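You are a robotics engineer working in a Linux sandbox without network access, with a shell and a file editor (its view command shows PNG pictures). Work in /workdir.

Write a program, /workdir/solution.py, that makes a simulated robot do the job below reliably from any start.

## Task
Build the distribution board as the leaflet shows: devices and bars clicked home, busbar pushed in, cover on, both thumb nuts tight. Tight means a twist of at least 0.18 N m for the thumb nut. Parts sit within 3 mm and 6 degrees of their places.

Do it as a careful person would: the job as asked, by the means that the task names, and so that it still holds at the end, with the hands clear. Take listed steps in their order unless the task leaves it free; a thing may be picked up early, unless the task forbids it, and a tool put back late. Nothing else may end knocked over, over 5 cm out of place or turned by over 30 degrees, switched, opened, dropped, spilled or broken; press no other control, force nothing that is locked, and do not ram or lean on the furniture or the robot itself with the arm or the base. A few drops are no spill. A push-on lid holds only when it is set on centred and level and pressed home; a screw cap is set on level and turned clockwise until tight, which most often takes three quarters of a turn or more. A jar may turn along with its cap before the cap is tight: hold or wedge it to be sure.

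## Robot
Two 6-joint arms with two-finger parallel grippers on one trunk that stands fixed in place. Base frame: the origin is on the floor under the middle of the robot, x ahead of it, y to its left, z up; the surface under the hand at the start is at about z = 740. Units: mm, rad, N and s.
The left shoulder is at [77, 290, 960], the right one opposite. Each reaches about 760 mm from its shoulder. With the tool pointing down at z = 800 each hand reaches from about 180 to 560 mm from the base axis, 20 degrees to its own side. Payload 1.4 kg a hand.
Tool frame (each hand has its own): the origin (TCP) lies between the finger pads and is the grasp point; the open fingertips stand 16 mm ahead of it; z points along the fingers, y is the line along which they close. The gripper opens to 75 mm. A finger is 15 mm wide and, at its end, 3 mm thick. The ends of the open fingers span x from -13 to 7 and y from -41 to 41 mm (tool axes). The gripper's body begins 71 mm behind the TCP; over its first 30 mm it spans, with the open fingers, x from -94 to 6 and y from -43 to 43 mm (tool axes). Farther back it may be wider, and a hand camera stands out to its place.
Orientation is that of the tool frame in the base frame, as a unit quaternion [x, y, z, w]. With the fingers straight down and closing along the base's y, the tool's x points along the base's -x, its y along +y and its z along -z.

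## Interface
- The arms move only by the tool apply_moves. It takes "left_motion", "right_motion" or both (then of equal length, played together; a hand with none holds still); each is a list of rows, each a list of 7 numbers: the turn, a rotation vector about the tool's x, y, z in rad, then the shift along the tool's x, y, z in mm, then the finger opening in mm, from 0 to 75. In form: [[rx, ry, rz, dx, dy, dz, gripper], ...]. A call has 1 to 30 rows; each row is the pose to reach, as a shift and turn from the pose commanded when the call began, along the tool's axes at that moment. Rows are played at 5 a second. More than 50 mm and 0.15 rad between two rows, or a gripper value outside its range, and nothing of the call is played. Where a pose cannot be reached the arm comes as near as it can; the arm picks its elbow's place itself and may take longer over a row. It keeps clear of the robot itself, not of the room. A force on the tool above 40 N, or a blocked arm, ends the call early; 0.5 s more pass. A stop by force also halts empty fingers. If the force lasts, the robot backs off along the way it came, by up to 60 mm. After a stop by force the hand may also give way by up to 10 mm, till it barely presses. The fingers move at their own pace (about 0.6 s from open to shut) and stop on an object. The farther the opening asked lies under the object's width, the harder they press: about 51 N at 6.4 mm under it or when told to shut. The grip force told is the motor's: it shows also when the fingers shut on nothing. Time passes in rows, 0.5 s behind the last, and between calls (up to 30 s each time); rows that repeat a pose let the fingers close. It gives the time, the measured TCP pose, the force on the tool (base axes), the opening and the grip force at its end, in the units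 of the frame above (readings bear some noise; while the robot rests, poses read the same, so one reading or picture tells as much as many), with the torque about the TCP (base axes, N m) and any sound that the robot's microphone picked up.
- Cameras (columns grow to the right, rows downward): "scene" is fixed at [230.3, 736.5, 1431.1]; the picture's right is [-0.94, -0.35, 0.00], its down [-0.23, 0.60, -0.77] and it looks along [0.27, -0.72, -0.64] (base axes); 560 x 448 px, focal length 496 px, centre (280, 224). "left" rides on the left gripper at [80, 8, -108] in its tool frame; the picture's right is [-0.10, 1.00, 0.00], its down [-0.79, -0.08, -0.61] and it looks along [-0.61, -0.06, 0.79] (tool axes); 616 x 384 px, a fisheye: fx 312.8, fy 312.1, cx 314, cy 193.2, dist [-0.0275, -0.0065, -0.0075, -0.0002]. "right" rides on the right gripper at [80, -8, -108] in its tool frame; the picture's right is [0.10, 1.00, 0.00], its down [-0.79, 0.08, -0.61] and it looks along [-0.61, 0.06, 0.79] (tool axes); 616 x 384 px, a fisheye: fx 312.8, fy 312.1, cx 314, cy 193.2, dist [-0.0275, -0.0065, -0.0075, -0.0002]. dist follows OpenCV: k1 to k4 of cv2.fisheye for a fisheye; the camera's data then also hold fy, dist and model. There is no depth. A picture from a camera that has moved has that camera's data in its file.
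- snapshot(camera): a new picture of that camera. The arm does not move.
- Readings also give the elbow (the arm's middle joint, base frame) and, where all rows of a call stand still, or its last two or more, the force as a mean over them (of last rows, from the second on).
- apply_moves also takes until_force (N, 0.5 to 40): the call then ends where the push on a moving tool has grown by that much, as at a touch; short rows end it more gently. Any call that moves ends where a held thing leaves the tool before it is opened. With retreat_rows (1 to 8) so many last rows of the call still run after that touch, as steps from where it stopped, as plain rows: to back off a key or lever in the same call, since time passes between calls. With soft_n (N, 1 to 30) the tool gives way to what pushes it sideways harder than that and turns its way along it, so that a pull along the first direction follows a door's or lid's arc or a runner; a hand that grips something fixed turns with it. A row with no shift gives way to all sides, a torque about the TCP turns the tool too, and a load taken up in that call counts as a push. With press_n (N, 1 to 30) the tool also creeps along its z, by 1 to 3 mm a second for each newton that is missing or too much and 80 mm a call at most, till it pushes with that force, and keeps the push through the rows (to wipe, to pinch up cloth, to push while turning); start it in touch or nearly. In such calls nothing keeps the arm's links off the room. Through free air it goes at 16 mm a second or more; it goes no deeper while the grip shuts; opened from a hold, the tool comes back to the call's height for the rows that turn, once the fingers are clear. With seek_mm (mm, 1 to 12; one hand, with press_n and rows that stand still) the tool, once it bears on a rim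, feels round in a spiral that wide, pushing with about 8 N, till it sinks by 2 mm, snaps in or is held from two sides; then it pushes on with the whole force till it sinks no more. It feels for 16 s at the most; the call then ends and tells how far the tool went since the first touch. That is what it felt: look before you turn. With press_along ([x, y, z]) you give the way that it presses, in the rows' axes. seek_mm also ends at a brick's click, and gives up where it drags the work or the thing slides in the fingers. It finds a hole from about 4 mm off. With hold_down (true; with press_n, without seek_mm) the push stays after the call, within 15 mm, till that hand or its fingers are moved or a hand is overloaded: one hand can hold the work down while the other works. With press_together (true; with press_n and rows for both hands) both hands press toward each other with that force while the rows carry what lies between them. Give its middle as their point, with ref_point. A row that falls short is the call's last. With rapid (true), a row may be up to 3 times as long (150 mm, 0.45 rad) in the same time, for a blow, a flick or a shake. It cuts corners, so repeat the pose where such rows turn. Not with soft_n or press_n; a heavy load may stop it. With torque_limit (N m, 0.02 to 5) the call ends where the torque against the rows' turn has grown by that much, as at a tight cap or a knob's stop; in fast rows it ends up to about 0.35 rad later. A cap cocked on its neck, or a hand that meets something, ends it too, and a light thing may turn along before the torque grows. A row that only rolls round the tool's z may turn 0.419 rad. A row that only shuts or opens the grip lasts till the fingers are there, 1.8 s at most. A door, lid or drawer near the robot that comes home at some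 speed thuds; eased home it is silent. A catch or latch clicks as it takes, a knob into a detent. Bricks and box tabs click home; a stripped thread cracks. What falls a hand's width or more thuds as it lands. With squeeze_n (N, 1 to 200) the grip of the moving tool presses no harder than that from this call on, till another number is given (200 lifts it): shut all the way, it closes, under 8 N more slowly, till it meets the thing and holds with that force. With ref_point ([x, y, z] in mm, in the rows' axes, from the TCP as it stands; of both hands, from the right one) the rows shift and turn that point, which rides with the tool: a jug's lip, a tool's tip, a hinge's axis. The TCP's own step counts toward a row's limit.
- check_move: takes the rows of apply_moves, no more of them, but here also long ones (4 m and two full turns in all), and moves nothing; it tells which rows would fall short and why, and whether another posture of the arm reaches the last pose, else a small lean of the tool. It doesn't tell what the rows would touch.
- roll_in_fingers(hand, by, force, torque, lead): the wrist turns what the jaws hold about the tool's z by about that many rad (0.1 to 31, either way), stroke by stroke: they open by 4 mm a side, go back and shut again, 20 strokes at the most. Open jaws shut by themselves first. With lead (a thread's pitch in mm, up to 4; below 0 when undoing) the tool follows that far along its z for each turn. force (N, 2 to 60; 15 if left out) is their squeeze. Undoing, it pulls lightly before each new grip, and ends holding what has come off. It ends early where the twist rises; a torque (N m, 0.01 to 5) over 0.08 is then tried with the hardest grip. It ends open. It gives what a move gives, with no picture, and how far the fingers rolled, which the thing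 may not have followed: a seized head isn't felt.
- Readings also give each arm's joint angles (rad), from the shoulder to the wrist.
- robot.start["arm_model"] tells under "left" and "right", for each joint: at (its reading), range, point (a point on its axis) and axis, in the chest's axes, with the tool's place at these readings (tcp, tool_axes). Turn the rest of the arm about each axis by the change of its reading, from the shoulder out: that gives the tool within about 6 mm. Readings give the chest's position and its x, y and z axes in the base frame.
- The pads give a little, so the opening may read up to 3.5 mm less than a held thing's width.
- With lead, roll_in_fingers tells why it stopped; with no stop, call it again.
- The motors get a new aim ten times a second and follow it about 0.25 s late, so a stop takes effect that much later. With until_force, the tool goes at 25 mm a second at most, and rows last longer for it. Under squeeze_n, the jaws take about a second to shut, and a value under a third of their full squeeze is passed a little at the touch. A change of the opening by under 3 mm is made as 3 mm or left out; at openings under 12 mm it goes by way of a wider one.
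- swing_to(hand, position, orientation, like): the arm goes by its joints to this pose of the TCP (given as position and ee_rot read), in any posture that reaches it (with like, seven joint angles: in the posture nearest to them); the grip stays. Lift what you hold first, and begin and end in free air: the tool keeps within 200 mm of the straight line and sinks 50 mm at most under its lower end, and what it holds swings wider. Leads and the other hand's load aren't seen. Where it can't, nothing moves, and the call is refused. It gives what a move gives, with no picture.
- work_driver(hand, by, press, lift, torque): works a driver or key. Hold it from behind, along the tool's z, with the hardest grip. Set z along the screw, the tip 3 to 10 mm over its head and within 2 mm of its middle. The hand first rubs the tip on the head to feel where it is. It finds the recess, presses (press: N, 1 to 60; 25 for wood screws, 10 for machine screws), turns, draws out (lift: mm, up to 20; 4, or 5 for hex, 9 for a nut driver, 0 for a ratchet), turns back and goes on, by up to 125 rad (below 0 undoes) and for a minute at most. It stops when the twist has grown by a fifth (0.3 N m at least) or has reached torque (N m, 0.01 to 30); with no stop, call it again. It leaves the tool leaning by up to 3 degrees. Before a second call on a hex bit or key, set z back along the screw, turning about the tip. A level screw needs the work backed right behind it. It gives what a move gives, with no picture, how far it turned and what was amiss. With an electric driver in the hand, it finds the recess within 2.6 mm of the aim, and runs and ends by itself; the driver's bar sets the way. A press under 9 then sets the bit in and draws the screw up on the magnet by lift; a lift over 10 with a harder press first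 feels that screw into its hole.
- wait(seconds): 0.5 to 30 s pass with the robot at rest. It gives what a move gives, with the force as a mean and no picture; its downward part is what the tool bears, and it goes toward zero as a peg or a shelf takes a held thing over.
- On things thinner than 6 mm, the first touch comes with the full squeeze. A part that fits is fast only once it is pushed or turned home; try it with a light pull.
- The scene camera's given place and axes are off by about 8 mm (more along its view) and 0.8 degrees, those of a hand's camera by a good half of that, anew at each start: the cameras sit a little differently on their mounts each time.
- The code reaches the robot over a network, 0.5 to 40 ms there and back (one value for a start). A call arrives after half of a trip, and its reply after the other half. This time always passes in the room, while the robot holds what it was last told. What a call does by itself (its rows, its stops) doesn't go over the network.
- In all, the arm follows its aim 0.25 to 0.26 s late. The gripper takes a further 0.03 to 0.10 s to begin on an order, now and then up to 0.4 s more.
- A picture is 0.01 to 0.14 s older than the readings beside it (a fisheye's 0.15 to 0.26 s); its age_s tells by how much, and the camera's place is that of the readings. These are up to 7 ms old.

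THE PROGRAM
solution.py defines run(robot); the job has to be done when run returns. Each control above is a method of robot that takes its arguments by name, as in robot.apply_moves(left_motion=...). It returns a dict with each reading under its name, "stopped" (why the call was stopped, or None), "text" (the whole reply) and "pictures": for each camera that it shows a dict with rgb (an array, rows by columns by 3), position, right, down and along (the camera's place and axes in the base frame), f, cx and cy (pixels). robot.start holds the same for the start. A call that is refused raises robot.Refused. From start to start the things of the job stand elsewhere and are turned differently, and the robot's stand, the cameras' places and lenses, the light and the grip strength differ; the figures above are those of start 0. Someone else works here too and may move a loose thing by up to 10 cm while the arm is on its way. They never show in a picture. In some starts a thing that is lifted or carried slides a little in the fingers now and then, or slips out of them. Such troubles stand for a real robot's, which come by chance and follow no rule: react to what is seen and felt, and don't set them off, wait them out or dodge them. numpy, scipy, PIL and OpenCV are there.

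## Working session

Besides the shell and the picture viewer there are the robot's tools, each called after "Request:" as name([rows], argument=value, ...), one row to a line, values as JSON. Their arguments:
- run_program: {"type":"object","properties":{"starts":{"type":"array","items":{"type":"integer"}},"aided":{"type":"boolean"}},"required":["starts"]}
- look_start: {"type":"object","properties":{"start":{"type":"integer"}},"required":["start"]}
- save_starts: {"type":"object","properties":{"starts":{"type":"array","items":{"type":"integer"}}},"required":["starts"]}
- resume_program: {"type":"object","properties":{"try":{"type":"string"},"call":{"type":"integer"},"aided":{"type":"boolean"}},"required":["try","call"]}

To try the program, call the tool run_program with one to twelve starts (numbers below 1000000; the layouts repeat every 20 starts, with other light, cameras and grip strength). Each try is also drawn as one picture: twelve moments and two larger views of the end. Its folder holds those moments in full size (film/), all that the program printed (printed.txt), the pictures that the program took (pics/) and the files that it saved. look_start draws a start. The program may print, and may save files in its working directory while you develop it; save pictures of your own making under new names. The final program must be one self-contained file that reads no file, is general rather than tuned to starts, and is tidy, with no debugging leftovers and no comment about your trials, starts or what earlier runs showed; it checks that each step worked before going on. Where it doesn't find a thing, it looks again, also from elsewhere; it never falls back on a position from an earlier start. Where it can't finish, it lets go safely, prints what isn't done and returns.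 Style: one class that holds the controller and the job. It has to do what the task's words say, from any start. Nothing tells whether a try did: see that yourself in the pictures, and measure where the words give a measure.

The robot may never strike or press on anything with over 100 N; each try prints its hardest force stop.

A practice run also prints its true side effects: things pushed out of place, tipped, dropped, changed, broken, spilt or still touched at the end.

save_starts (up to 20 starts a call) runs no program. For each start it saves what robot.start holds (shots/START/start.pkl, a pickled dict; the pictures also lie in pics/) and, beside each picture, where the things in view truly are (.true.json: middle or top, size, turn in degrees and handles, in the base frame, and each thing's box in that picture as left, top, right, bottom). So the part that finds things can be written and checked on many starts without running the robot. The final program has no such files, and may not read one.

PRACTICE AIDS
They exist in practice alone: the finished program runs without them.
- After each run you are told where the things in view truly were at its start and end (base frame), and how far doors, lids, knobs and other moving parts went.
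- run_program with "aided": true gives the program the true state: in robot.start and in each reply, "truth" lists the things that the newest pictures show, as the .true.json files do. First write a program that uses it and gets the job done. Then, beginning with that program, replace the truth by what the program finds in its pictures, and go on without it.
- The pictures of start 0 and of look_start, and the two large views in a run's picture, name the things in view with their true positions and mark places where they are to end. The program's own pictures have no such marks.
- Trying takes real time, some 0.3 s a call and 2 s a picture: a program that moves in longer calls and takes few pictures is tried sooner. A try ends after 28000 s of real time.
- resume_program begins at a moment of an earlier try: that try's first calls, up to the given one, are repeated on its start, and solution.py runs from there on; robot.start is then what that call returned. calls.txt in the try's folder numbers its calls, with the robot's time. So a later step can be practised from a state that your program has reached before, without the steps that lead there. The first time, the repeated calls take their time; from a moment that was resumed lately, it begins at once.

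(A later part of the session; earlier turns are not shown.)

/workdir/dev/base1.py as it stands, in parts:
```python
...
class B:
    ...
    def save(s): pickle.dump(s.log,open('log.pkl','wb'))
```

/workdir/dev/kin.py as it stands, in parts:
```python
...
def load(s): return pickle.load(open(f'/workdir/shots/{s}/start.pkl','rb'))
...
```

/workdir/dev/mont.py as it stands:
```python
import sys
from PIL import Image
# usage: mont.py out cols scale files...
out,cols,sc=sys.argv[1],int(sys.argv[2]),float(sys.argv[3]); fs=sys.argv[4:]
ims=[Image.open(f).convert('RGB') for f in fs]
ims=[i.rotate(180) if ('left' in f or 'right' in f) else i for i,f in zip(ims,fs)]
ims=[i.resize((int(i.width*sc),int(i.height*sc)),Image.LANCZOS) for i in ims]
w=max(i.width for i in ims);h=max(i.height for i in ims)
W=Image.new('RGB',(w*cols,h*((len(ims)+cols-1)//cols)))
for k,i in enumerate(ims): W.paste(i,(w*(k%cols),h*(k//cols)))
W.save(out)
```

Request:
run_program(starts=[1,2,3,4,21,9], aided=true)

```text
start 1: the program ran to its end; ended at 31 s after 30 calls; force stops 0; side effects: none; picture: runs/005_start1/film.png
truly, at the start (base frame, mm): comb busbar middle [292.0, -39.0, 747.0], turned 146.0 degrees; board cover middle [523.0, -412.0, 751.0], turned -160.0 degrees; main switch middle [684.0, 323.0, 758.0], turned -112.0 degrees; earth leakage breaker middle [590.0, 214.0, 777.0], turned -97.0 degrees; circuit breaker middle [552.0, 362.0, 777.0], turned -67.0 degrees; circuit breaker middle [639.0, 74.0, 777.0], turned -110.0 degrees; circuit breaker middle [477.0, 216.0, 777.0], turned -115.0 degrees; circuit breaker middle [340.0, 339.0, 777.0], turned -77.0 degrees; circuit breaker middle [448.0, 305.0, 777.0], turned -68.0 degrees; circuit breaker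 middle [552.0, 282.0, 777.0], turned -91.0 degrees; arrester socket middle [331.0, 94.0, 749.0], turned 105.0 degrees; end stop middle [591.0, -231.0, 745.0], turned -13.0 degrees; arrester cartridge middle [259.0, -182.0, 747.0], turned 148.0 degrees; neutral bar middle [613.0, -71.0, 747.0], turned -101.0 degrees; earth bar middle [399.0, 212.0, 747.0], turned -84.0 degrees; thumb nut middle [331.0, -239.0, 746.0], turned -105.0 degrees
truly, at the end (base frame, mm): comb busbar middle [292.0, -39.0, 747.0], turned 146.0 degrees; board cover middle [523.0, -412.0, 751.0], turned -160.0 degrees; main switch middle [684.0, 323.0, 758.0], turned -112.0 degrees; earth leakage breaker middle [590.0, 214.0, 777.0], turned -97.0 degrees; circuit breaker middle [552.0, 362.0, 777.0], turned -67.0 degrees; circuit breaker middle [639.0, 74.0, 777.0], turned -110.0 degrees; circuit breaker middle [477.0, 216.0, 777.0], turned -115.0 degrees; circuit breaker middle [340.0, 339.0, 777.0], turned -77.0 degrees; circuit breaker middle [448.0, 305.0, 777.0], turned -68.0 degrees; circuit breaker middle [552.0, 282.0, 777.0], turned -91.0 degrees; arrester socket middle [331.0, 94.0, 749.0], turned 105.0 degrees; end stop middle [591.0, -231.0, 745.0], turned -13.0 degrees; arrester cartridge middle [259.0, -182.0, 747.0], turned 148.0 degrees; neutral bar middle [613.0, -71.0, 747.0], turned -101.0 degrees; earth bar middle [399.0, 212.0, 747.0], turned -84.0 degrees; thumb nut middle [331.0, -239.0, 746.0], turned -105.0 degrees
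left go [ 280  400 1000] err [-1.2  0.9 -0.1] [0.   0.   0.11] F [-1.4, -0.3, -1.2] w 75.0 stop None t 1.1
right go [ 280 -330 1000] err [ 0.  -1.3 -1.4] [-0.57 -0.23  0.11] F [-0.6, 0.1, -0.2] w 75.0 stop None t 3.4
right go [ 430 -350  980] err [ 1.5 -0.9 -1.7] [-0.69 -0.69  0.  ] F [-1.4, 0.5, -0.7] w 0.0 stop None t 5.1
right go [ 570 -330  960] err [-0.9 -2.   5.5] [-0.19 -0.73 -0.27] F [-4.0, 0.5, -1.6] w 75.0 stop None t 6.8
right go [ 300  -60 1000] err [3.1 1.5 2.7] [ 0.43 -0.64 -0.18] F [0.5, 1.8, 0.4] w 75.0 stop None t 9.8
right go [440 -90 960] err [ 9.5  6.1 -0.4] [ 1.36 -2.23  0.12] F [-3.5, -1.8, -1.2] w 75.0 stop None t 11.5
right go [ 560 -110  950] err [-0.1  0.2  2.1] [ 0.26 -0.37 -0.  ] F [-2.1, -0.5, -0.2] w 75.0 stop None t 13.2
right go [ 620 -170  880] err [2.  2.  0.8] [ 0.14 -0.03  0.55] F [1.5, 0.6, 0.3] w 75.0 stop None t 14.9
right go [ 280 -400 1000] err [-0.7  1.5 -1.3] [0.34 0.46 0.  ] F [-1.4, 0.4, -1.4] w 75.0 stop None t 17.6
left go [ 280  330 1000] err [ 0.1 -0.1 -0.8] [-0.11  0.11 -0.11] F [1.2, 0.1, 0.3] w 75.0 stop None t 18.9
left go [430 350 980] err [-1.4  0.3  0.6] [ 0.23 -0.23  0.  ] F [-1.2, 0.5, -0.3] w 0.0 stop None t 20.6
left go [570 330 960] err [-1.3  1.8  2.5] [ 0.23 -0.17  0.04] F [0.2, -0.7, -0.7] w 74.6 stop None t 22.3
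left go [ 300   60 1000] err [ 0.1 -0.1 -0.7] [ 0.15 -0.6  -0.06] F [0.1, 0.2, 0.2] w 74.6 stop None t 25.3
left go [440  90 960] err [-2.   1.1  1.5] [0.11 0.25 0.06] F [-0.8, 1.1, -0.3] w 74.6 stop None t 27.0
left go [560 110 950] err [-0.4  0.   0.4] [ 0.1  -0.06  0.19] F [0.3, 0.8, -0.1] w 74.6 stop None t 28.7
left go [ 280  400 1000] err [ 1.7  0.3 -0.8] [ 0.23 -0.23  0.11] F [1.9, 0.0, 0.1] w 74.6 stop None t 31.4

start 2: the program ran to its end; ended at 32 s after 30 calls; force stops 0; side effects: none; picture: runs/005_start2/film.png
truly, at the start (base frame, mm): comb busbar middle [640.0, -85.0, 747.0], turned -75.0 degrees; board cover middle [512.0, -382.0, 751.0], turned -176.0 degrees; main switch middle [432.0, 163.0, 758.0], turned 87.0 degrees; earth leakage breaker middle [655.0, 172.0, 758.0], turned -87.0 degrees; circuit breaker middle [453.0, 374.0, 777.0], turned -75.0 degrees; circuit breaker middle [561.0, 171.0, 777.0], turned -100.0 degrees; circuit breaker middle [476.0, 236.0, 777.0], turned -91.0 degrees; circuit breaker middle [408.0, 320.0, 777.0], turned -89.0 degrees; circuit breaker middle [448.0, 277.0, 777.0], turned -82.0 degrees; circuit breaker middle [542.0, 290.0, 777.0], turned -120.0 degrees; arrester socket middle [303.0, -27.0, 749.0], turned 45.0 degrees; end stop middle [390.0, -43.0, 745.0], turned 179.0 degrees; arrester cartridge middle [523.0, -268.0, 747.0], turned 42.0 degrees; neutral bar middle [705.0, -264.0, 747.0], turned -26.0 degrees; earth bar middle [226.0, 147.0, 747.0], turned -132.0 degrees; thumb nut middle [625.0, -195.0, 746.0], turned 43.0 degrees
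truly, at the end (base frame, mm): comb busbar middle [640.0, -85.0, 747.0], turned -75.0 degrees; board cover middle [512.0, -382.0, 751.0], turned -176.0 degrees; main switch middle [432.0, 163.0, 758.0], turned 87.0 degrees; earth leakage breaker middle [655.0, 172.0, 758.0], turned -87.0 degrees; circuit breaker middle [453.0, 374.0, 777.0], turned -75.0 degrees; circuit breaker middle [561.0, 171.0, 777.0], turned -100.0 degrees; circuit breaker middle [476.0, 236.0, 777.0], turned -91.0 degrees; circuit breaker middle [408.0, 320.0, 777.0], turned -89.0 degrees; circuit breaker middle [448.0, 277.0, 777.0], turned -82.0 degrees; circuit breaker middle [542.0, 290.0, 777.0], turned -120.0 degrees; arrester socket middle [303.0, -27.0, 749.0], turned 45.0 degrees; end stop middle [390.0, -43.0, 745.0], turned 179.0 degrees; arrester cartridge middle [523.0, -268.0, 747.0], turned 42.0 degrees; neutral bar middle [705.0, -264.0, 747.0], turned -26.0 degrees; earth bar middle [226.0, 147.0, 747.0], turned -132.0 degrees; thumb nut middle [625.0, -195.0, 746.0], turned 43.0 degrees
left go [ 280  400 1000] err [ 0.1 -0.4 -2.8] [ 0.34 -0.23  0.  ] F [-1.1, -0.5, -0.9] w 75.0 stop None t 1.9
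right go [ 280 -330 1000] err [ 1.5  1.7 -2.8] [0.   0.11 0.34] F [0.8, 0.3, -0.8] w 75.0 stop None t 3.6
right go [ 430 -350  980] err [-2.   1.3  1.1] [ 0.   -0.34  0.23] F [-1.4, 0.1, -0.9] w 0.0 stop None t 5.3
right go [ 570 -330  960] err [-0.6 -2.4  1.7] [-0.11 -0.28 -0.02] F [-2.9, -0.5, -0.6] w 75.0 stop None t 7.2
right go [ 300  -60 1000] err [ 1.  -1.4 -0.3] [ 0.04 -0.34  0.06] F [-0.4, 0.3, -0.7] w 75.0 stop None t 10.1
right go [440 -90 960] err [ 0.5 -0.2  1.9] [-0.05 -0.21 -0.04] F [-0.3, -0.8, 0.5] w 75.0 stop None t 11.8
right go [ 560 -110  950] err [-1.  -2.1 -3.1] [ 0.09  0.19 -0.14] F [-3.1, -1.4, -1.5] w 75.0 stop None t 13.6
right go [ 620 -170  880] err [-0.7  0.8 -2.7] [-0.07  0.33  0.47] F [0.5, 0.0, -0.4] w 75.0 stop None t 15.3
right go [ 280 -400 1000] err [1.2 0.4 0.5] [ 0.   -0.11  0.  ] F [1.0, 0.0, 1.4] w 75.0 stop None t 18.0
left go [ 280  330 1000] err [ 4.4  3.8 -2.6] [ 0.11  0.11 -0.11] F [1.1, 0.2, 1.4] w 75.0 stop None t 19.3
left go [430 350 980] err [ 2.2  0.6 -1.7] [ 0.11 -0.46  0.11] F [-1.3, -0.2, -1.0] w 0.0 stop None t 21.1
left go [570 330 960] err [0.7 0.2 2. ] [ 0.11 -0.15  0.02] F [-0.9, 0.2, -0.4] w 75.0 stop None t 22.8
left go [ 300   60 1000] err [2.4 1.3 2. ] [-0.04 -0.34 -0.06] F [-0.2, 0.3, -0.2] w 75.0 stop None t 25.7
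left go [440  90 960] err [2.3 2.1 1.7] [-0.2  -0.29  0.16] F [-1.1, 0.9, -0.4] w 75.0 stop None t 27.4
left go [560 110 950] err [0.7 0.5 4. ] [-0.21 -0.02  0.01] F [3.7, -0.6, 1.2] w 75.0 stop None t 29.1
left go [ 280  400 1000] err [ 1.5 -0.3 -2.5] [ 0.11 -0.34  0.  ] F [-1.4, -0.3, -0.3] w 75.0 stop None t 31.9

start 3: the program ran to its end; ended at 32 s after 30 calls; force stops 0; side effects: none; picture: runs/005_start3/film.png
truly, at the start (base frame, mm): comb busbar middle [643.0, -132.0, 747.0], turned -90.0 degrees; board cover middle [622.0, -460.0, 751.0], turned 173.0 degrees; main switch middle [341.0, 158.0, 758.0], turned -116.0 degrees; earth leakage breaker middle [460.0, 121.0, 758.0], turned 157.0 degrees; circuit breaker middle [553.0, 290.0, 777.0], turned -70.0 degrees; circuit breaker middle [638.0, 31.0, 777.0], turned -95.0 degrees; circuit breaker middle [487.0, 188.0, 777.0], turned -85.0 degrees; circuit breaker middle [420.0, 325.0, 777.0], turned -81.0 degrees; circuit breaker middle [408.0, 251.0, 777.0], turned -117.0 degrees; circuit breaker middle [596.0, 200.0, 777.0], turned -94.0 degrees; arrester socket middle [310.0, -96.0, 749.0], turned 161.0 degrees; end stop middle [598.0, -286.0, 745.0], turned -133.0 degrees; arrester cartridge middle [339.0, -305.0, 747.0], turned 86.0 degrees; neutral bar middle [488.0, -293.0, 747.0], turned -174.0 degrees; earth bar middle [643.0, 133.0, 747.0], turned 147.0 degrees; thumb nut middle [359.0, -226.0, 746.0], turned -79.0 degrees
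truly, at the end (base frame, mm): comb busbar middle [643.0, -132.0, 747.0], turned -90.0 degrees; board cover middle [622.0, -460.0, 751.0], turned 173.0 degrees; main switch middle [341.0, 158.0, 758.0], turned -116.0 degrees; earth leakage breaker middle [460.0, 121.0, 758.0], turned 157.0 degrees; circuit breaker middle [553.0, 290.0, 777.0], turned -70.0 degrees; circuit breaker middle [638.0, 31.0, 777.0], turned -95.0 degrees; circuit breaker middle [487.0, 188.0, 777.0], turned -85.0 degrees; circuit breaker middle [420.0, 325.0, 777.0], turned -81.0 degrees; circuit breaker middle [408.0, 251.0, 777.0], turned -117.0 degrees; circuit breaker middle [596.0, 200.0, 777.0], turned -94.0 degrees; arrester socket middle [310.0, -96.0, 749.0], turned 161.0 degrees; end stop middle [598.0, -286.0, 745.0], turned -133.0 degrees; arrester cartridge middle [339.0, -305.0, 747.0], turned 86.0 degrees; neutral bar middle [488.0, -293.0, 747.0], turned -174.0 degrees; earth bar middle [643.0, 133.0, 747.0], turned 147.0 degrees; thumb nut middle [359.0, -226.0, 746.0], turned -79.0 degrees
left go [ 280  400 1000] err [-1.7  0.6 -1.1] [-0.11  0.23 -0.11] F [-0.1, 0.4, 0.1] w 75.0 stop None t 0.9
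right go [ 280 -330 1000] err [1.1 1.1 1.5] [-0.23  0.11 -0.23] F [-0.3, 0.1, 0.1] w 75.0 stop None t 2.7
right go [ 430 -350  980] err [-0.3  1.2  2.6] [ 0.   -0.11  0.11] F [-0.2, 0.4, -0.3] w 0.0 stop None t 4.5
right go [ 570 -330  960] err [-0.4 -2.4 -1.3] [-0.04  0.08  0.23] F [2.2, -0.8, 0.6] w 74.7 stop None t 6.3
right go [ 300  -60 1000] err [-0.2 -1.7  0.2] [-0.13  0.1   0.17] F [-0.4, -0.3, -0.3] w 74.7 stop None t 9.3
right go [440 -90 960] err [0.1 0.7 3.2] [ 0.14  0.16 -0.16] F [1.2, 0.0, 0.6] w 74.7 stop None t 11.1
right go [ 560 -110  950] err [-1.1  1.6  0.2] [-0.09  0.53 -0.05] F [-0.5, 0.4, -0.6] w 74.7 stop None t 12.9
right go [ 620 -170  880] err [-6.7  0.1 -7.7] [-0.34  1.42  0.23] F [-1.5, -0.7, -0.5] w 74.7 stop None t 14.7
right go [ 280 -400 1000] err [ 0.3  1.6 -1.2] [0.23 0.23 0.11] F [0.5, 0.5, -0.1] w 74.7 stop None t 17.4
left go [ 280  330 1000] err [-0.9  2.9 -0.9] [-0.34  0.   -0.23] F [0.6, 0.5, 0.2] w 75.0 stop None t 18.8
left go [430 350 980] err [-0.6  2.4  1.7] [ 0.   -0.34 -0.11] F [-0.1, 0.4, 0.4] w 0.0 stop None t 20.6
left go [570 330 960] err [-0.8  0.8  1.5] [ 0.15 -0.15 -0.21] F [-0.8, -0.4, -1.4] w 74.7 stop None t 22.4
left go [ 300   60 1000] err [-0.8  0.   1.8] [-0.14 -0.21 -0.06] F [0.1, -0.4, -0.4] w 74.7 stop None t 25.4
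left go [440  90 960] err [1.1 0.  2.5] [-0.2  -0.29  0.16] F [-2.0, 1.4, -1.0] w 74.7 stop None t 27.2
left go [560 110 950] err [ 1.1 -1.7 -0.7] [-0.05 -0.15  0.28] F [0.3, 0.7, 0.3] w 74.7 stop None t 29.0
left go [ 280  400 1000] err [ 1.9  0.1 -3. ] [-0.11 -0.11  0.  ] F [0.4, 0.7, 0.2] w 74.7 stop None t 31.8

start 4: the program ran to its end; ended at 31 s after 30 calls; force stops 0; side effects: none; picture: runs/005_start4/film.png
truly, at the start (base frame, mm): comb busbar middle [616.0, -75.0, 747.0], turned 90.0 degrees; board cover middle [474.0, -458.0, 751.0], turned 18.0 degrees; main switch middle [298.0, 58.0, 758.0], turned -174.0 degrees; earth leakage breaker middle [639.0, 382.0, 758.0], turned 172.0 degrees; circuit breaker middle [598.0, 172.0, 777.0], turned -89.0 degrees; circuit breaker middle [601.0, 120.0, 777.0], turned -71.0 degrees; circuit breaker middle [476.0, 187.0, 777.0], turned -100.0 degrees; circuit breaker middle [351.0, 262.0, 777.0], turned -82.0 degrees; circuit breaker middle [330.0, 217.0, 777.0], turned -89.0 degrees; circuit breaker middle [497.0, 124.0, 777.0], turned -124.0 degrees; arrester socket middle [261.0, -148.0, 749.0], turned -134.0 degrees; end stop middle [343.0, -139.0, 745.0], turned 11.0 degrees; arrester cartridge middle [520.0, -292.0, 747.0], turned 100.0 degrees; neutral bar middle [645.0, -289.0, 747.0], turned 164.0 degrees; earth bar middle [616.0, 225.0, 747.0], turned 171.0 degrees; thumb nut middle [560.0, -243.0, 746.0], turned 14.0 degrees
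truly, at the end (base frame, mm): comb busbar middle [616.0, -75.0, 747.0], turned 90.0 degrees; board cover middle [474.0, -458.0, 751.0], turned 18.0 degrees; main switch middle [298.0, 58.0, 758.0], turned -174.0 degrees; earth leakage breaker middle [639.0, 382.0, 758.0], turned 172.0 degrees; circuit breaker middle [598.0, 172.0, 777.0], turned -89.0 degrees; circuit breaker middle [601.0, 120.0, 777.0], turned -71.0 degrees; circuit breaker middle [476.0, 187.0, 777.0], turned -100.0 degrees; circuit breaker middle [351.0, 262.0, 777.0], turned -82.0 degrees; circuit breaker middle [330.0, 217.0, 777.0], turned -89.0 degrees; circuit breaker middle [497.0, 124.0, 777.0], turned -124.0 degrees; arrester socket middle [261.0, -148.0, 749.0], turned -134.0 degrees; end stop middle [343.0, -139.0, 745.0], turned 11.0 degrees; arrester cartridge middle [520.0, -292.0, 747.0], turned 100.0 degrees; neutral bar middle [645.0, -289.0, 747.0], turned 164.0 degrees; earth bar middle [616.0, 225.0, 747.0], turned 171.0 degrees; thumb nut middle [560.0, -243.0, 746.0], turned 14.0 degrees
left go [ 280  400 1000] err [-1.  -0.3 -2. ] [-0.23  0.46  0.  ] F [0.3, 0.3, -0.7] w 75.0 stop None t 0.9
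right go [ 280 -330 1000] err [ 0.9  0.4 -1.1] [-0.11  0.34  0.34] F [0.3, -0.4, -1.3] w 75.0 stop None t 2.7
right go [ 430 -350  980] err [-2.1  0.4  0.4] [0.11 0.23 0.23] F [-1.0, 0.5, -0.6] w 0.0 stop None t 4.4
right go [ 570 -330  960] err [1.1 0.3 1.3] [-0.23 -0.15 -0.04] F [0.4, 0.0, 1.2] w 75.0 stop None t 6.4
right go [ 300  -60 1000] err [-0.9 -0.6  0.8] [-0.21 -0.14  0.4 ] F [-0.7, -0.6, -1.0] w 75.0 stop None t 9.3
right go [440 -90 960] err [0.3 0.  4.8] [ 0.19 -0.3  -0.03] F [1.7, 0.3, 0.7] w 75.0 stop None t 11.1
right go [ 560 -110  950] err [-1.1 -0.2  0.8] [-0.03  0.31 -0.17] F [-0.4, 0.4, -0.3] w 75.0 stop None t 12.8
right go [ 620 -170  880] err [-6.5  0.1 -9.1] [-0.24  1.21  0.27] F [-2.8, -1.2, -0.9] w 75.0 stop None t 14.6
right go [ 280 -400 1000] err [ 0.8  1.  -2.7] [0.46 0.11 0.11] F [-0.4, 0.5, -1.3] w 75.0 stop None t 17.3
left go [ 280  330 1000] err [ 1.4 -0.1 -0.6] [-0.34  0.11  0.  ] F [-0.2, 0.0, -0.5] w 75.0 stop None t 18.6
left go [430 350 980] err [-0.8 -1.4  1.4] [ 0.11 -0.11 -0.11] F [0.0, -0.9, 0.0] w 0.0 stop None t 20.4
left go [570 330 960] err [-1.2  3.   0.8] [0.34 0.08 0.06] F [-1.3, -0.2, -1.1] w 74.5 stop None t 22.1
left go [ 300   60 1000] err [0.2 1.4 0.7] [-0.06 -0.45 -0.06] F [0.5, 0.1, -0.4] w 74.5 stop None t 25.1
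left go [440  90 960] err [-1.7  0.1  1.9] [-0.28 -0.05  0.16] F [-0.9, 0.0, 0.0] w 74.5 stop None t 26.8
left go [560 110 950] err [-1.9  0.2  2.8] [-0.09  0.19  0.14] F [-0.4, -0.3, -0.2] w 74.5 stop None t 28.6
left go [ 280  400 1000] err [ 1.1  1.  -0.5] [ 0.   -0.34  0.46] F [0.7, 0.1, 0.8] w 74.5 stop None t 31.3

start 21: the program ran to its end; ended at 32 s after 30 calls; force stops 0; side effects: none; picture: runs/005_start21/film.png
truly, at the start (base frame, mm): comb busbar middle [292.0, -39.0, 747.0], turned 146.0 degrees; board cover middle [523.0, -412.0, 751.0], turned -160.0 degrees; main switch middle [684.0, 323.0, 758.0], turned -112.0 degrees; earth leakage breaker middle [590.0, 214.0, 777.0], turned -97.0 degrees; circuit breaker middle [552.0, 362.0, 777.0], turned -67.0 degrees; circuit breaker middle [639.0, 74.0, 777.0], turned -110.0 degrees; circuit breaker middle [477.0, 216.0, 777.0], turned -115.0 degrees; circuit breaker middle [340.0, 339.0, 777.0], turned -77.0 degrees; circuit breaker middle [448.0, 305.0, 777.0], turned -68.0 degrees; circuit breaker middle [552.0, 282.0, 777.0], turned -91.0 degrees; arrester socket middle [331.0, 94.0, 749.0], turned 105.0 degrees; end stop middle [591.0, -231.0, 745.0], turned -13.0 degrees; arrester cartridge middle [259.0, -182.0, 747.0], turned 148.0 degrees; neutral bar middle [613.0, -71.0, 747.0], turned -101.0 degrees; earth bar middle [399.0, 212.0, 747.0], turned -84.0 degrees; thumb nut middle [331.0, -239.0, 746.0], turned -105.0 degrees
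truly, at the end (base frame, mm): comb busbar middle [292.0, -39.0, 747.0], turned 146.0 degrees; board cover middle [523.0, -412.0, 751.0], turned -160.0 degrees; main switch middle [684.0, 323.0, 758.0], turned -112.0 degrees; earth leakage breaker middle [590.0, 214.0, 777.0], turned -97.0 degrees; circuit breaker middle [552.0, 362.0, 777.0], turned -67.0 degrees; circuit breaker middle [639.0, 74.0, 777.0], turned -110.0 degrees; circuit breaker middle [477.0, 216.0, 777.0], turned -115.0 degrees; circuit breaker middle [340.0, 339.0, 777.0], turned -77.0 degrees; circuit breaker middle [448.0, 305.0, 777.0], turned -68.0 degrees; circuit breaker middle [552.0, 282.0, 777.0], turned -91.0 degrees; arrester socket middle [331.0, 94.0, 749.0], turned 105.0 degrees; end stop middle [591.0, -231.0, 745.0], turned -13.0 degrees; arrester cartridge middle [259.0, -182.0, 747.0], turned 148.0 degrees; neutral bar middle [613.0, -71.0, 747.0], turned -101.0 degrees; earth bar middle [399.0, 212.0, 747.0], turned -84.0 degrees; thumb nut middle [331.0, -239.0, 746.0], turned -105.0 degrees
left go [ 280  400 1000] err [ 2.6 -0.1 -0.1] [-0.11  0.46 -0.11] F [-0.4, 0.2, -0.1] w 75.1 stop None t 1.1
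right go [ 280 -330 1000] err [ 0.3 -0.8  0.2] [-0.34 -0.11  0.  ] F [-0.5, 0.5, -0.4] w 75.1 stop None t 3.5
right go [ 430 -350  980] err [ 4.  -0.4 -1. ] [-0.46 -1.15  0.11] F [0.1, -0.7, 0.1] w 0.0 stop None t 5.2
right go [ 570 -330  960] err [-2.6 -0.4  4.4] [-0.23 -0.15 -0.04] F [-2.4, -0.1, -1.1] w 75.1 stop None t 7.0
right go [ 300  -60 1000] err [2.7 1.  2.5] [ 0.3  -0.54  0.06] F [0.9, 0.7, 0.0] w 75.1 stop None t 10.0
right go [440 -90 960] err [ 3.4  1.7 -5.1] [ 0.58 -0.71  0.21] F [-2.4, -0.5, -1.5] w 75.1 stop None t 11.7
right go [ 560 -110  950] err [-2.4  0.8  1.5] [ 0.24 -0.01 -0.12] F [-1.4, -1.4, -0.2] w 75.1 stop None t 13.5
right go [ 620 -170  880] err [-0.4  2.  -2.2] [-0.09  0.23  0.21] F [0.9, 0.0, -0.6] w 75.1 stop None t 15.2
right go [ 280 -400 1000] err [ 1.7  2.4 -2. ] [0.46 0.11 0.23] F [0.3, -0.6, 0.0] w 75.1 stop None t 18.0
left go [ 280  330 1000] err [1.  1.1 0.9] [-0.11  0.11 -0.11] F [1.2, 0.6, 0.3] w 75.1 stop None t 19.3
left go [430 350 980] err [0.  0.1 2.4] [-0.11 -0.11 -0.11] F [-1.2, 0.5, -0.6] w 0.0 stop None t 21.1
left go [570 330 960] err [-1.7  1.6  2.7] [ 0.34 -0.04  0.06] F [0.6, 0.9, -0.2] w 75.1 stop None t 22.8
left go [ 300   60 1000] err [ 0.1  2.6 -1.2] [ 0.07 -0.36 -0.17] F [-0.6, 0.0, 0.6] w 75.1 stop None t 25.8
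left go [440  90 960] err [-0.8  1.1  1. ] [-0.26  0.06 -0.09] F [1.5, 0.2, 0.1] w 75.1 stop None t 27.6
left go [560 110 950] err [0.2 0.1 2.5] [-0.1  -0.03  0.03] F [-0.3, -0.5, 0.6] w 75.1 stop None t 29.3
left go [ 280  400 1000] err [ 1.5 -0.8  0.7] [-0.23  0.23  0.23] F [-0.6, -0.2, -0.4] w 75.1 stop None t 32.1

start 9: the program ran to its end; ended at 33 s after 30 calls; force stops 0; side effects: none; picture: runs/005_start9/film.png
truly, at the start (base frame, mm): comb busbar middle [625.0, -40.0, 747.0], turned 96.0 degrees; board cover middle [506.0, -412.0, 751.0], turned 8.0 degrees; main switch middle [361.0, 163.0, 777.0], turned -81.0 degrees; earth leakage breaker middle [575.0, 216.0, 777.0], turned -85.0 degrees; circuit breaker middle [568.0, 328.0, 777.0], turned -82.0 degrees; circuit breaker middle [568.0, 165.0, 777.0], turned -84.0 degrees; circuit breaker middle [407.0, 215.0, 777.0], turned -84.0 degrees; circuit breaker middle [451.0, 376.0, 777.0], turned -63.0 degrees; circuit breaker middle [384.0, 314.0, 777.0], turned -81.0 degrees; circuit breaker middle [532.0, 281.0, 777.0], turned -95.0 degrees; arrester socket middle [324.0, 37.0, 749.0], turned 24.0 degrees; end stop middle [554.0, -232.0, 745.0], turned -98.0 degrees; arrester cartridge middle [737.0, -283.0, 747.0], turned 35.0 degrees; neutral bar middle [511.0, -294.0, 747.0], turned -172.0 degrees; earth bar middle [652.0, 310.0, 747.0], turned 13.0 degrees; thumb nut middle [315.0, -131.0, 746.0], turned -113.0 degrees
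truly, at the end (base frame, mm): comb busbar middle [625.0, -40.0, 747.0], turned 96.0 degrees; board cover middle [506.0, -412.0, 751.0], turned 8.0 degrees; main switch middle [361.0, 163.0, 777.0], turned -81.0 degrees; earth leakage breaker middle [575.0, 216.0, 777.0], turned -85.0 degrees; circuit breaker middle [568.0, 328.0, 777.0], turned -82.0 degrees; circuit breaker middle [568.0, 165.0, 777.0], turned -84.0 degrees; circuit breaker middle [407.0, 215.0, 777.0], turned -84.0 degrees; circuit breaker middle [451.0, 376.0, 777.0], turned -63.0 degrees; circuit breaker middle [384.0, 314.0, 777.0], turned -81.0 degrees; circuit breaker middle [532.0, 281.0, 777.0], turned -95.0 degrees; arrester socket middle [324.0, 37.0, 749.0], turned 24.0 degrees; end stop middle [554.0, -232.0, 745.0], turned -98.0 degrees; arrester cartridge middle [737.0, -283.0, 747.0], turned 35.0 degrees; neutral bar middle [511.0, -294.0, 747.0], turned -172.0 degrees; earth bar middle [652.0, 310.0, 747.0], turned 13.0 degrees; thumb nut middle [315.0, -131.0, 746.0], turned -113.0 degrees
left go [ 280  400 1000] err [-1.4  0.5 -0.8] [0.46 0.   0.23] F [-1.2, -0.8, -1.2] w 75.0 stop None t 2.0
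right go [ 280 -330 1000] err [ 0.4  1.  -1.3] [0.   0.11 0.11] F [0.2, 1.1, -0.8] w 75.0 stop None t 3.7
right go [ 430 -350  980] err [-0.3  1.3  1.4] [-0.11 -0.23 -0.23] F [-1.3, 0.7, 0.1] w 0.0 stop None t 5.5
right go [ 570 -330  960] err [ 0.5 -1.8  2.2] [-0.05 -0.15 -0.36] F [-0.5, 0.5, 0.0] w 75.0 stop None t 7.3
right go [ 300  -60 1000] err [-0.1 -1.4  2.2] [ 0.06 -0.45  0.17] F [-0.8, -1.0, -0.7] w 75.0 stop None t 10.3
right go [440 -90 960] err [1.2 0.5 0.9] [ 0.27 -0.05 -0.04] F [1.3, 0.5, 0.8] w 75.0 stop None t 12.1
right go [ 560 -110  950] err [-0.4 -0.2  0.9] [ 0.2   0.09 -0.  ] F [0.2, -1.1, -0.6] w 75.0 stop None t 13.9
right go [ 620 -170  880] err [0.1 0.7 0.1] [0.12 0.33 0.3 ] F [-0.6, -0.5, 0.6] w 75.0 stop None t 15.7
right go [ 280 -400 1000] err [ 0.6  2.  -0.9] [0.23 0.11 0.  ] F [-1.7, 0.9, -0.6] w 75.0 stop None t 18.4
left go [ 280  330 1000] err [ 0.8  0.8 -0.5] [ 0.23 -0.23  0.  ] F [0.4, -0.6, 0.7] w 75.0 stop None t 19.8
left go [430 350 980] err [-1.4  0.3 -0.5] [0.23 0.   0.23] F [-2.0, -0.9, -0.7] w 0.0 stop None t 21.6
left go [570 330 960] err [-2.8  1.3  0.6] [-0.02  0.55  0.11] F [0.0, -0.2, 0.1] w 75.0 stop None t 23.4
left go [ 300   60 1000] err [1.1 0.4 0.6] [-0.04 -0.34 -0.06] F [-0.6, 0.6, 0.4] w 75.0 stop None t 26.4
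left go [440  90 960] err [-0.3  1.  -1.5] [-0.02  0.15  0.05] F [0.3, 0.7, -0.1] w 75.0 stop None t 28.2
left go [560 110 950] err [-0.7 -0.4  0.8] [-0.1  -0.03  0.03] F [-0.1, 0.7, 0.5] w 75.0 stop None t 29.9
left go [ 280  400 1000] err [0.1 0.4 0. ] [-0.11 -0.11  0.  ] F [0.4, -0.4, -1.6] w 75.0 stop None t 32.7
```

```bash
cd /workdir; ls runs; ls -l --time-style=full-iso runs/*/log.pkl
```

```text
002_start0
003_start0
004_start0
005_start1
005_start2
005_start21
005_start3
005_start4
005_start9
-rw-r--r-- 1 agent agent  5057754 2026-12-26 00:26:03.417505918 +0000 runs/002_start0/log.pkl
-rw-r--r-- 1 agent agent  9303034 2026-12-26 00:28:22.653511791 +0000 runs/003_start0/log.pkl
-rw-r--r-- 1 agent agent 18685400 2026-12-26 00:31:46.325520381 +0000 runs/004_start0/log.pkl
-rw-r--r-- 1 agent agent 10080639 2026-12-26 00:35:52.865530780 +0000 runs/005_start1/log.pkl
-rw-r--r-- 1 agent agent 10080689 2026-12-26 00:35:50.001530659 +0000 runs/005_start2/log.pkl
-rw-r--r-- 1 agent agent 10080722 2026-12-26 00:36:18.201531849 +0000 runs/005_start21/log.pkl
-rw-r--r-- 1 agent agent 10080173 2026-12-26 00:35:49.305530630 +0000 runs/005_start3/log.pkl
-rw-r--r-- 1 agent agent 10080690 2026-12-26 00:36:21.825532001 +0000 runs/005_start4/log.pkl
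-rw-r--r-- 1 agent agent 10080426 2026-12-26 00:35:56.037530914 +0000 runs/005_start9/log.pkl
```

```bash
cd /workdir; python3 - <<'E'
import pickle
from PIL import Image
W=Image.new('RGB',(1800,800))
for k,s in enumerate([1,2,3,4,21,9]):
    L=pickle.load(open(f'runs/005_start{s}/log.pkl','rb'))
    im=Image.fromarray(L[6][2]['pictures']['right']['rgb']).rotate(180).crop((150,150,500,384)).resize((600,400),Image.LANCZOS)
    W.paste(im.point(lambda v:min(255,int(v*1.4))),(600*(k%3),400*(k//3)))
W.save('tmp/a.png')
E
```

```text
(no output)
```

View /workdir/tmp/a.png

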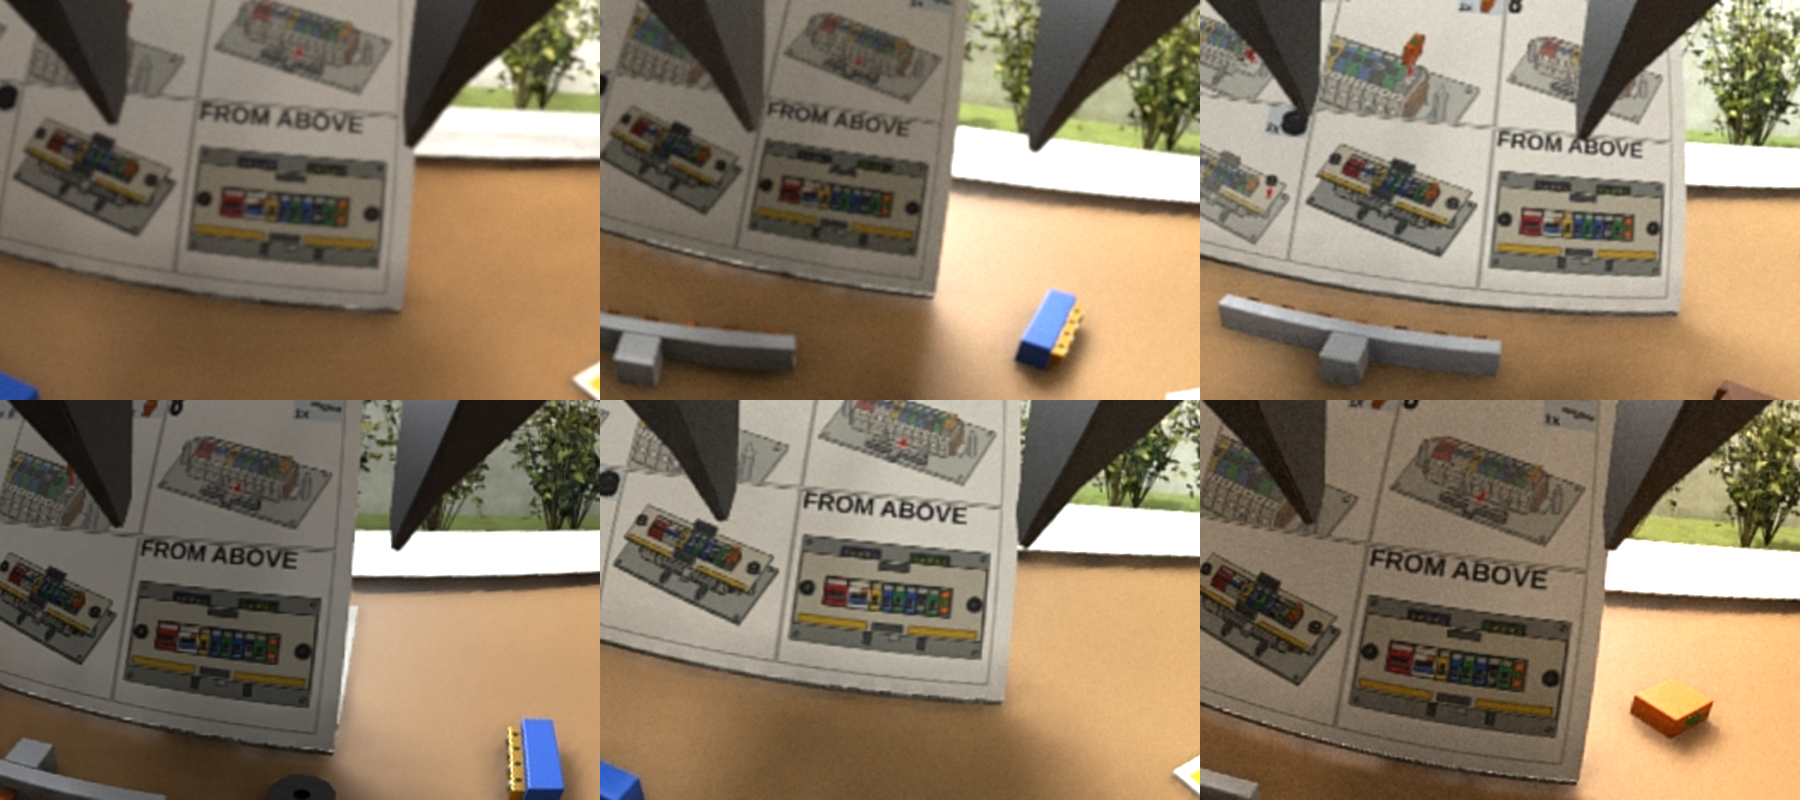

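```bash
cd /workdir; python3 dev/mont.py tmp/a.png 3 1 $(ls runs/005_start2/pics/*right.png | sed -n 2,7p) $(ls runs/005_start2/pics/*left.png | sed -n 2,7p)
```

```text
(no output)
```

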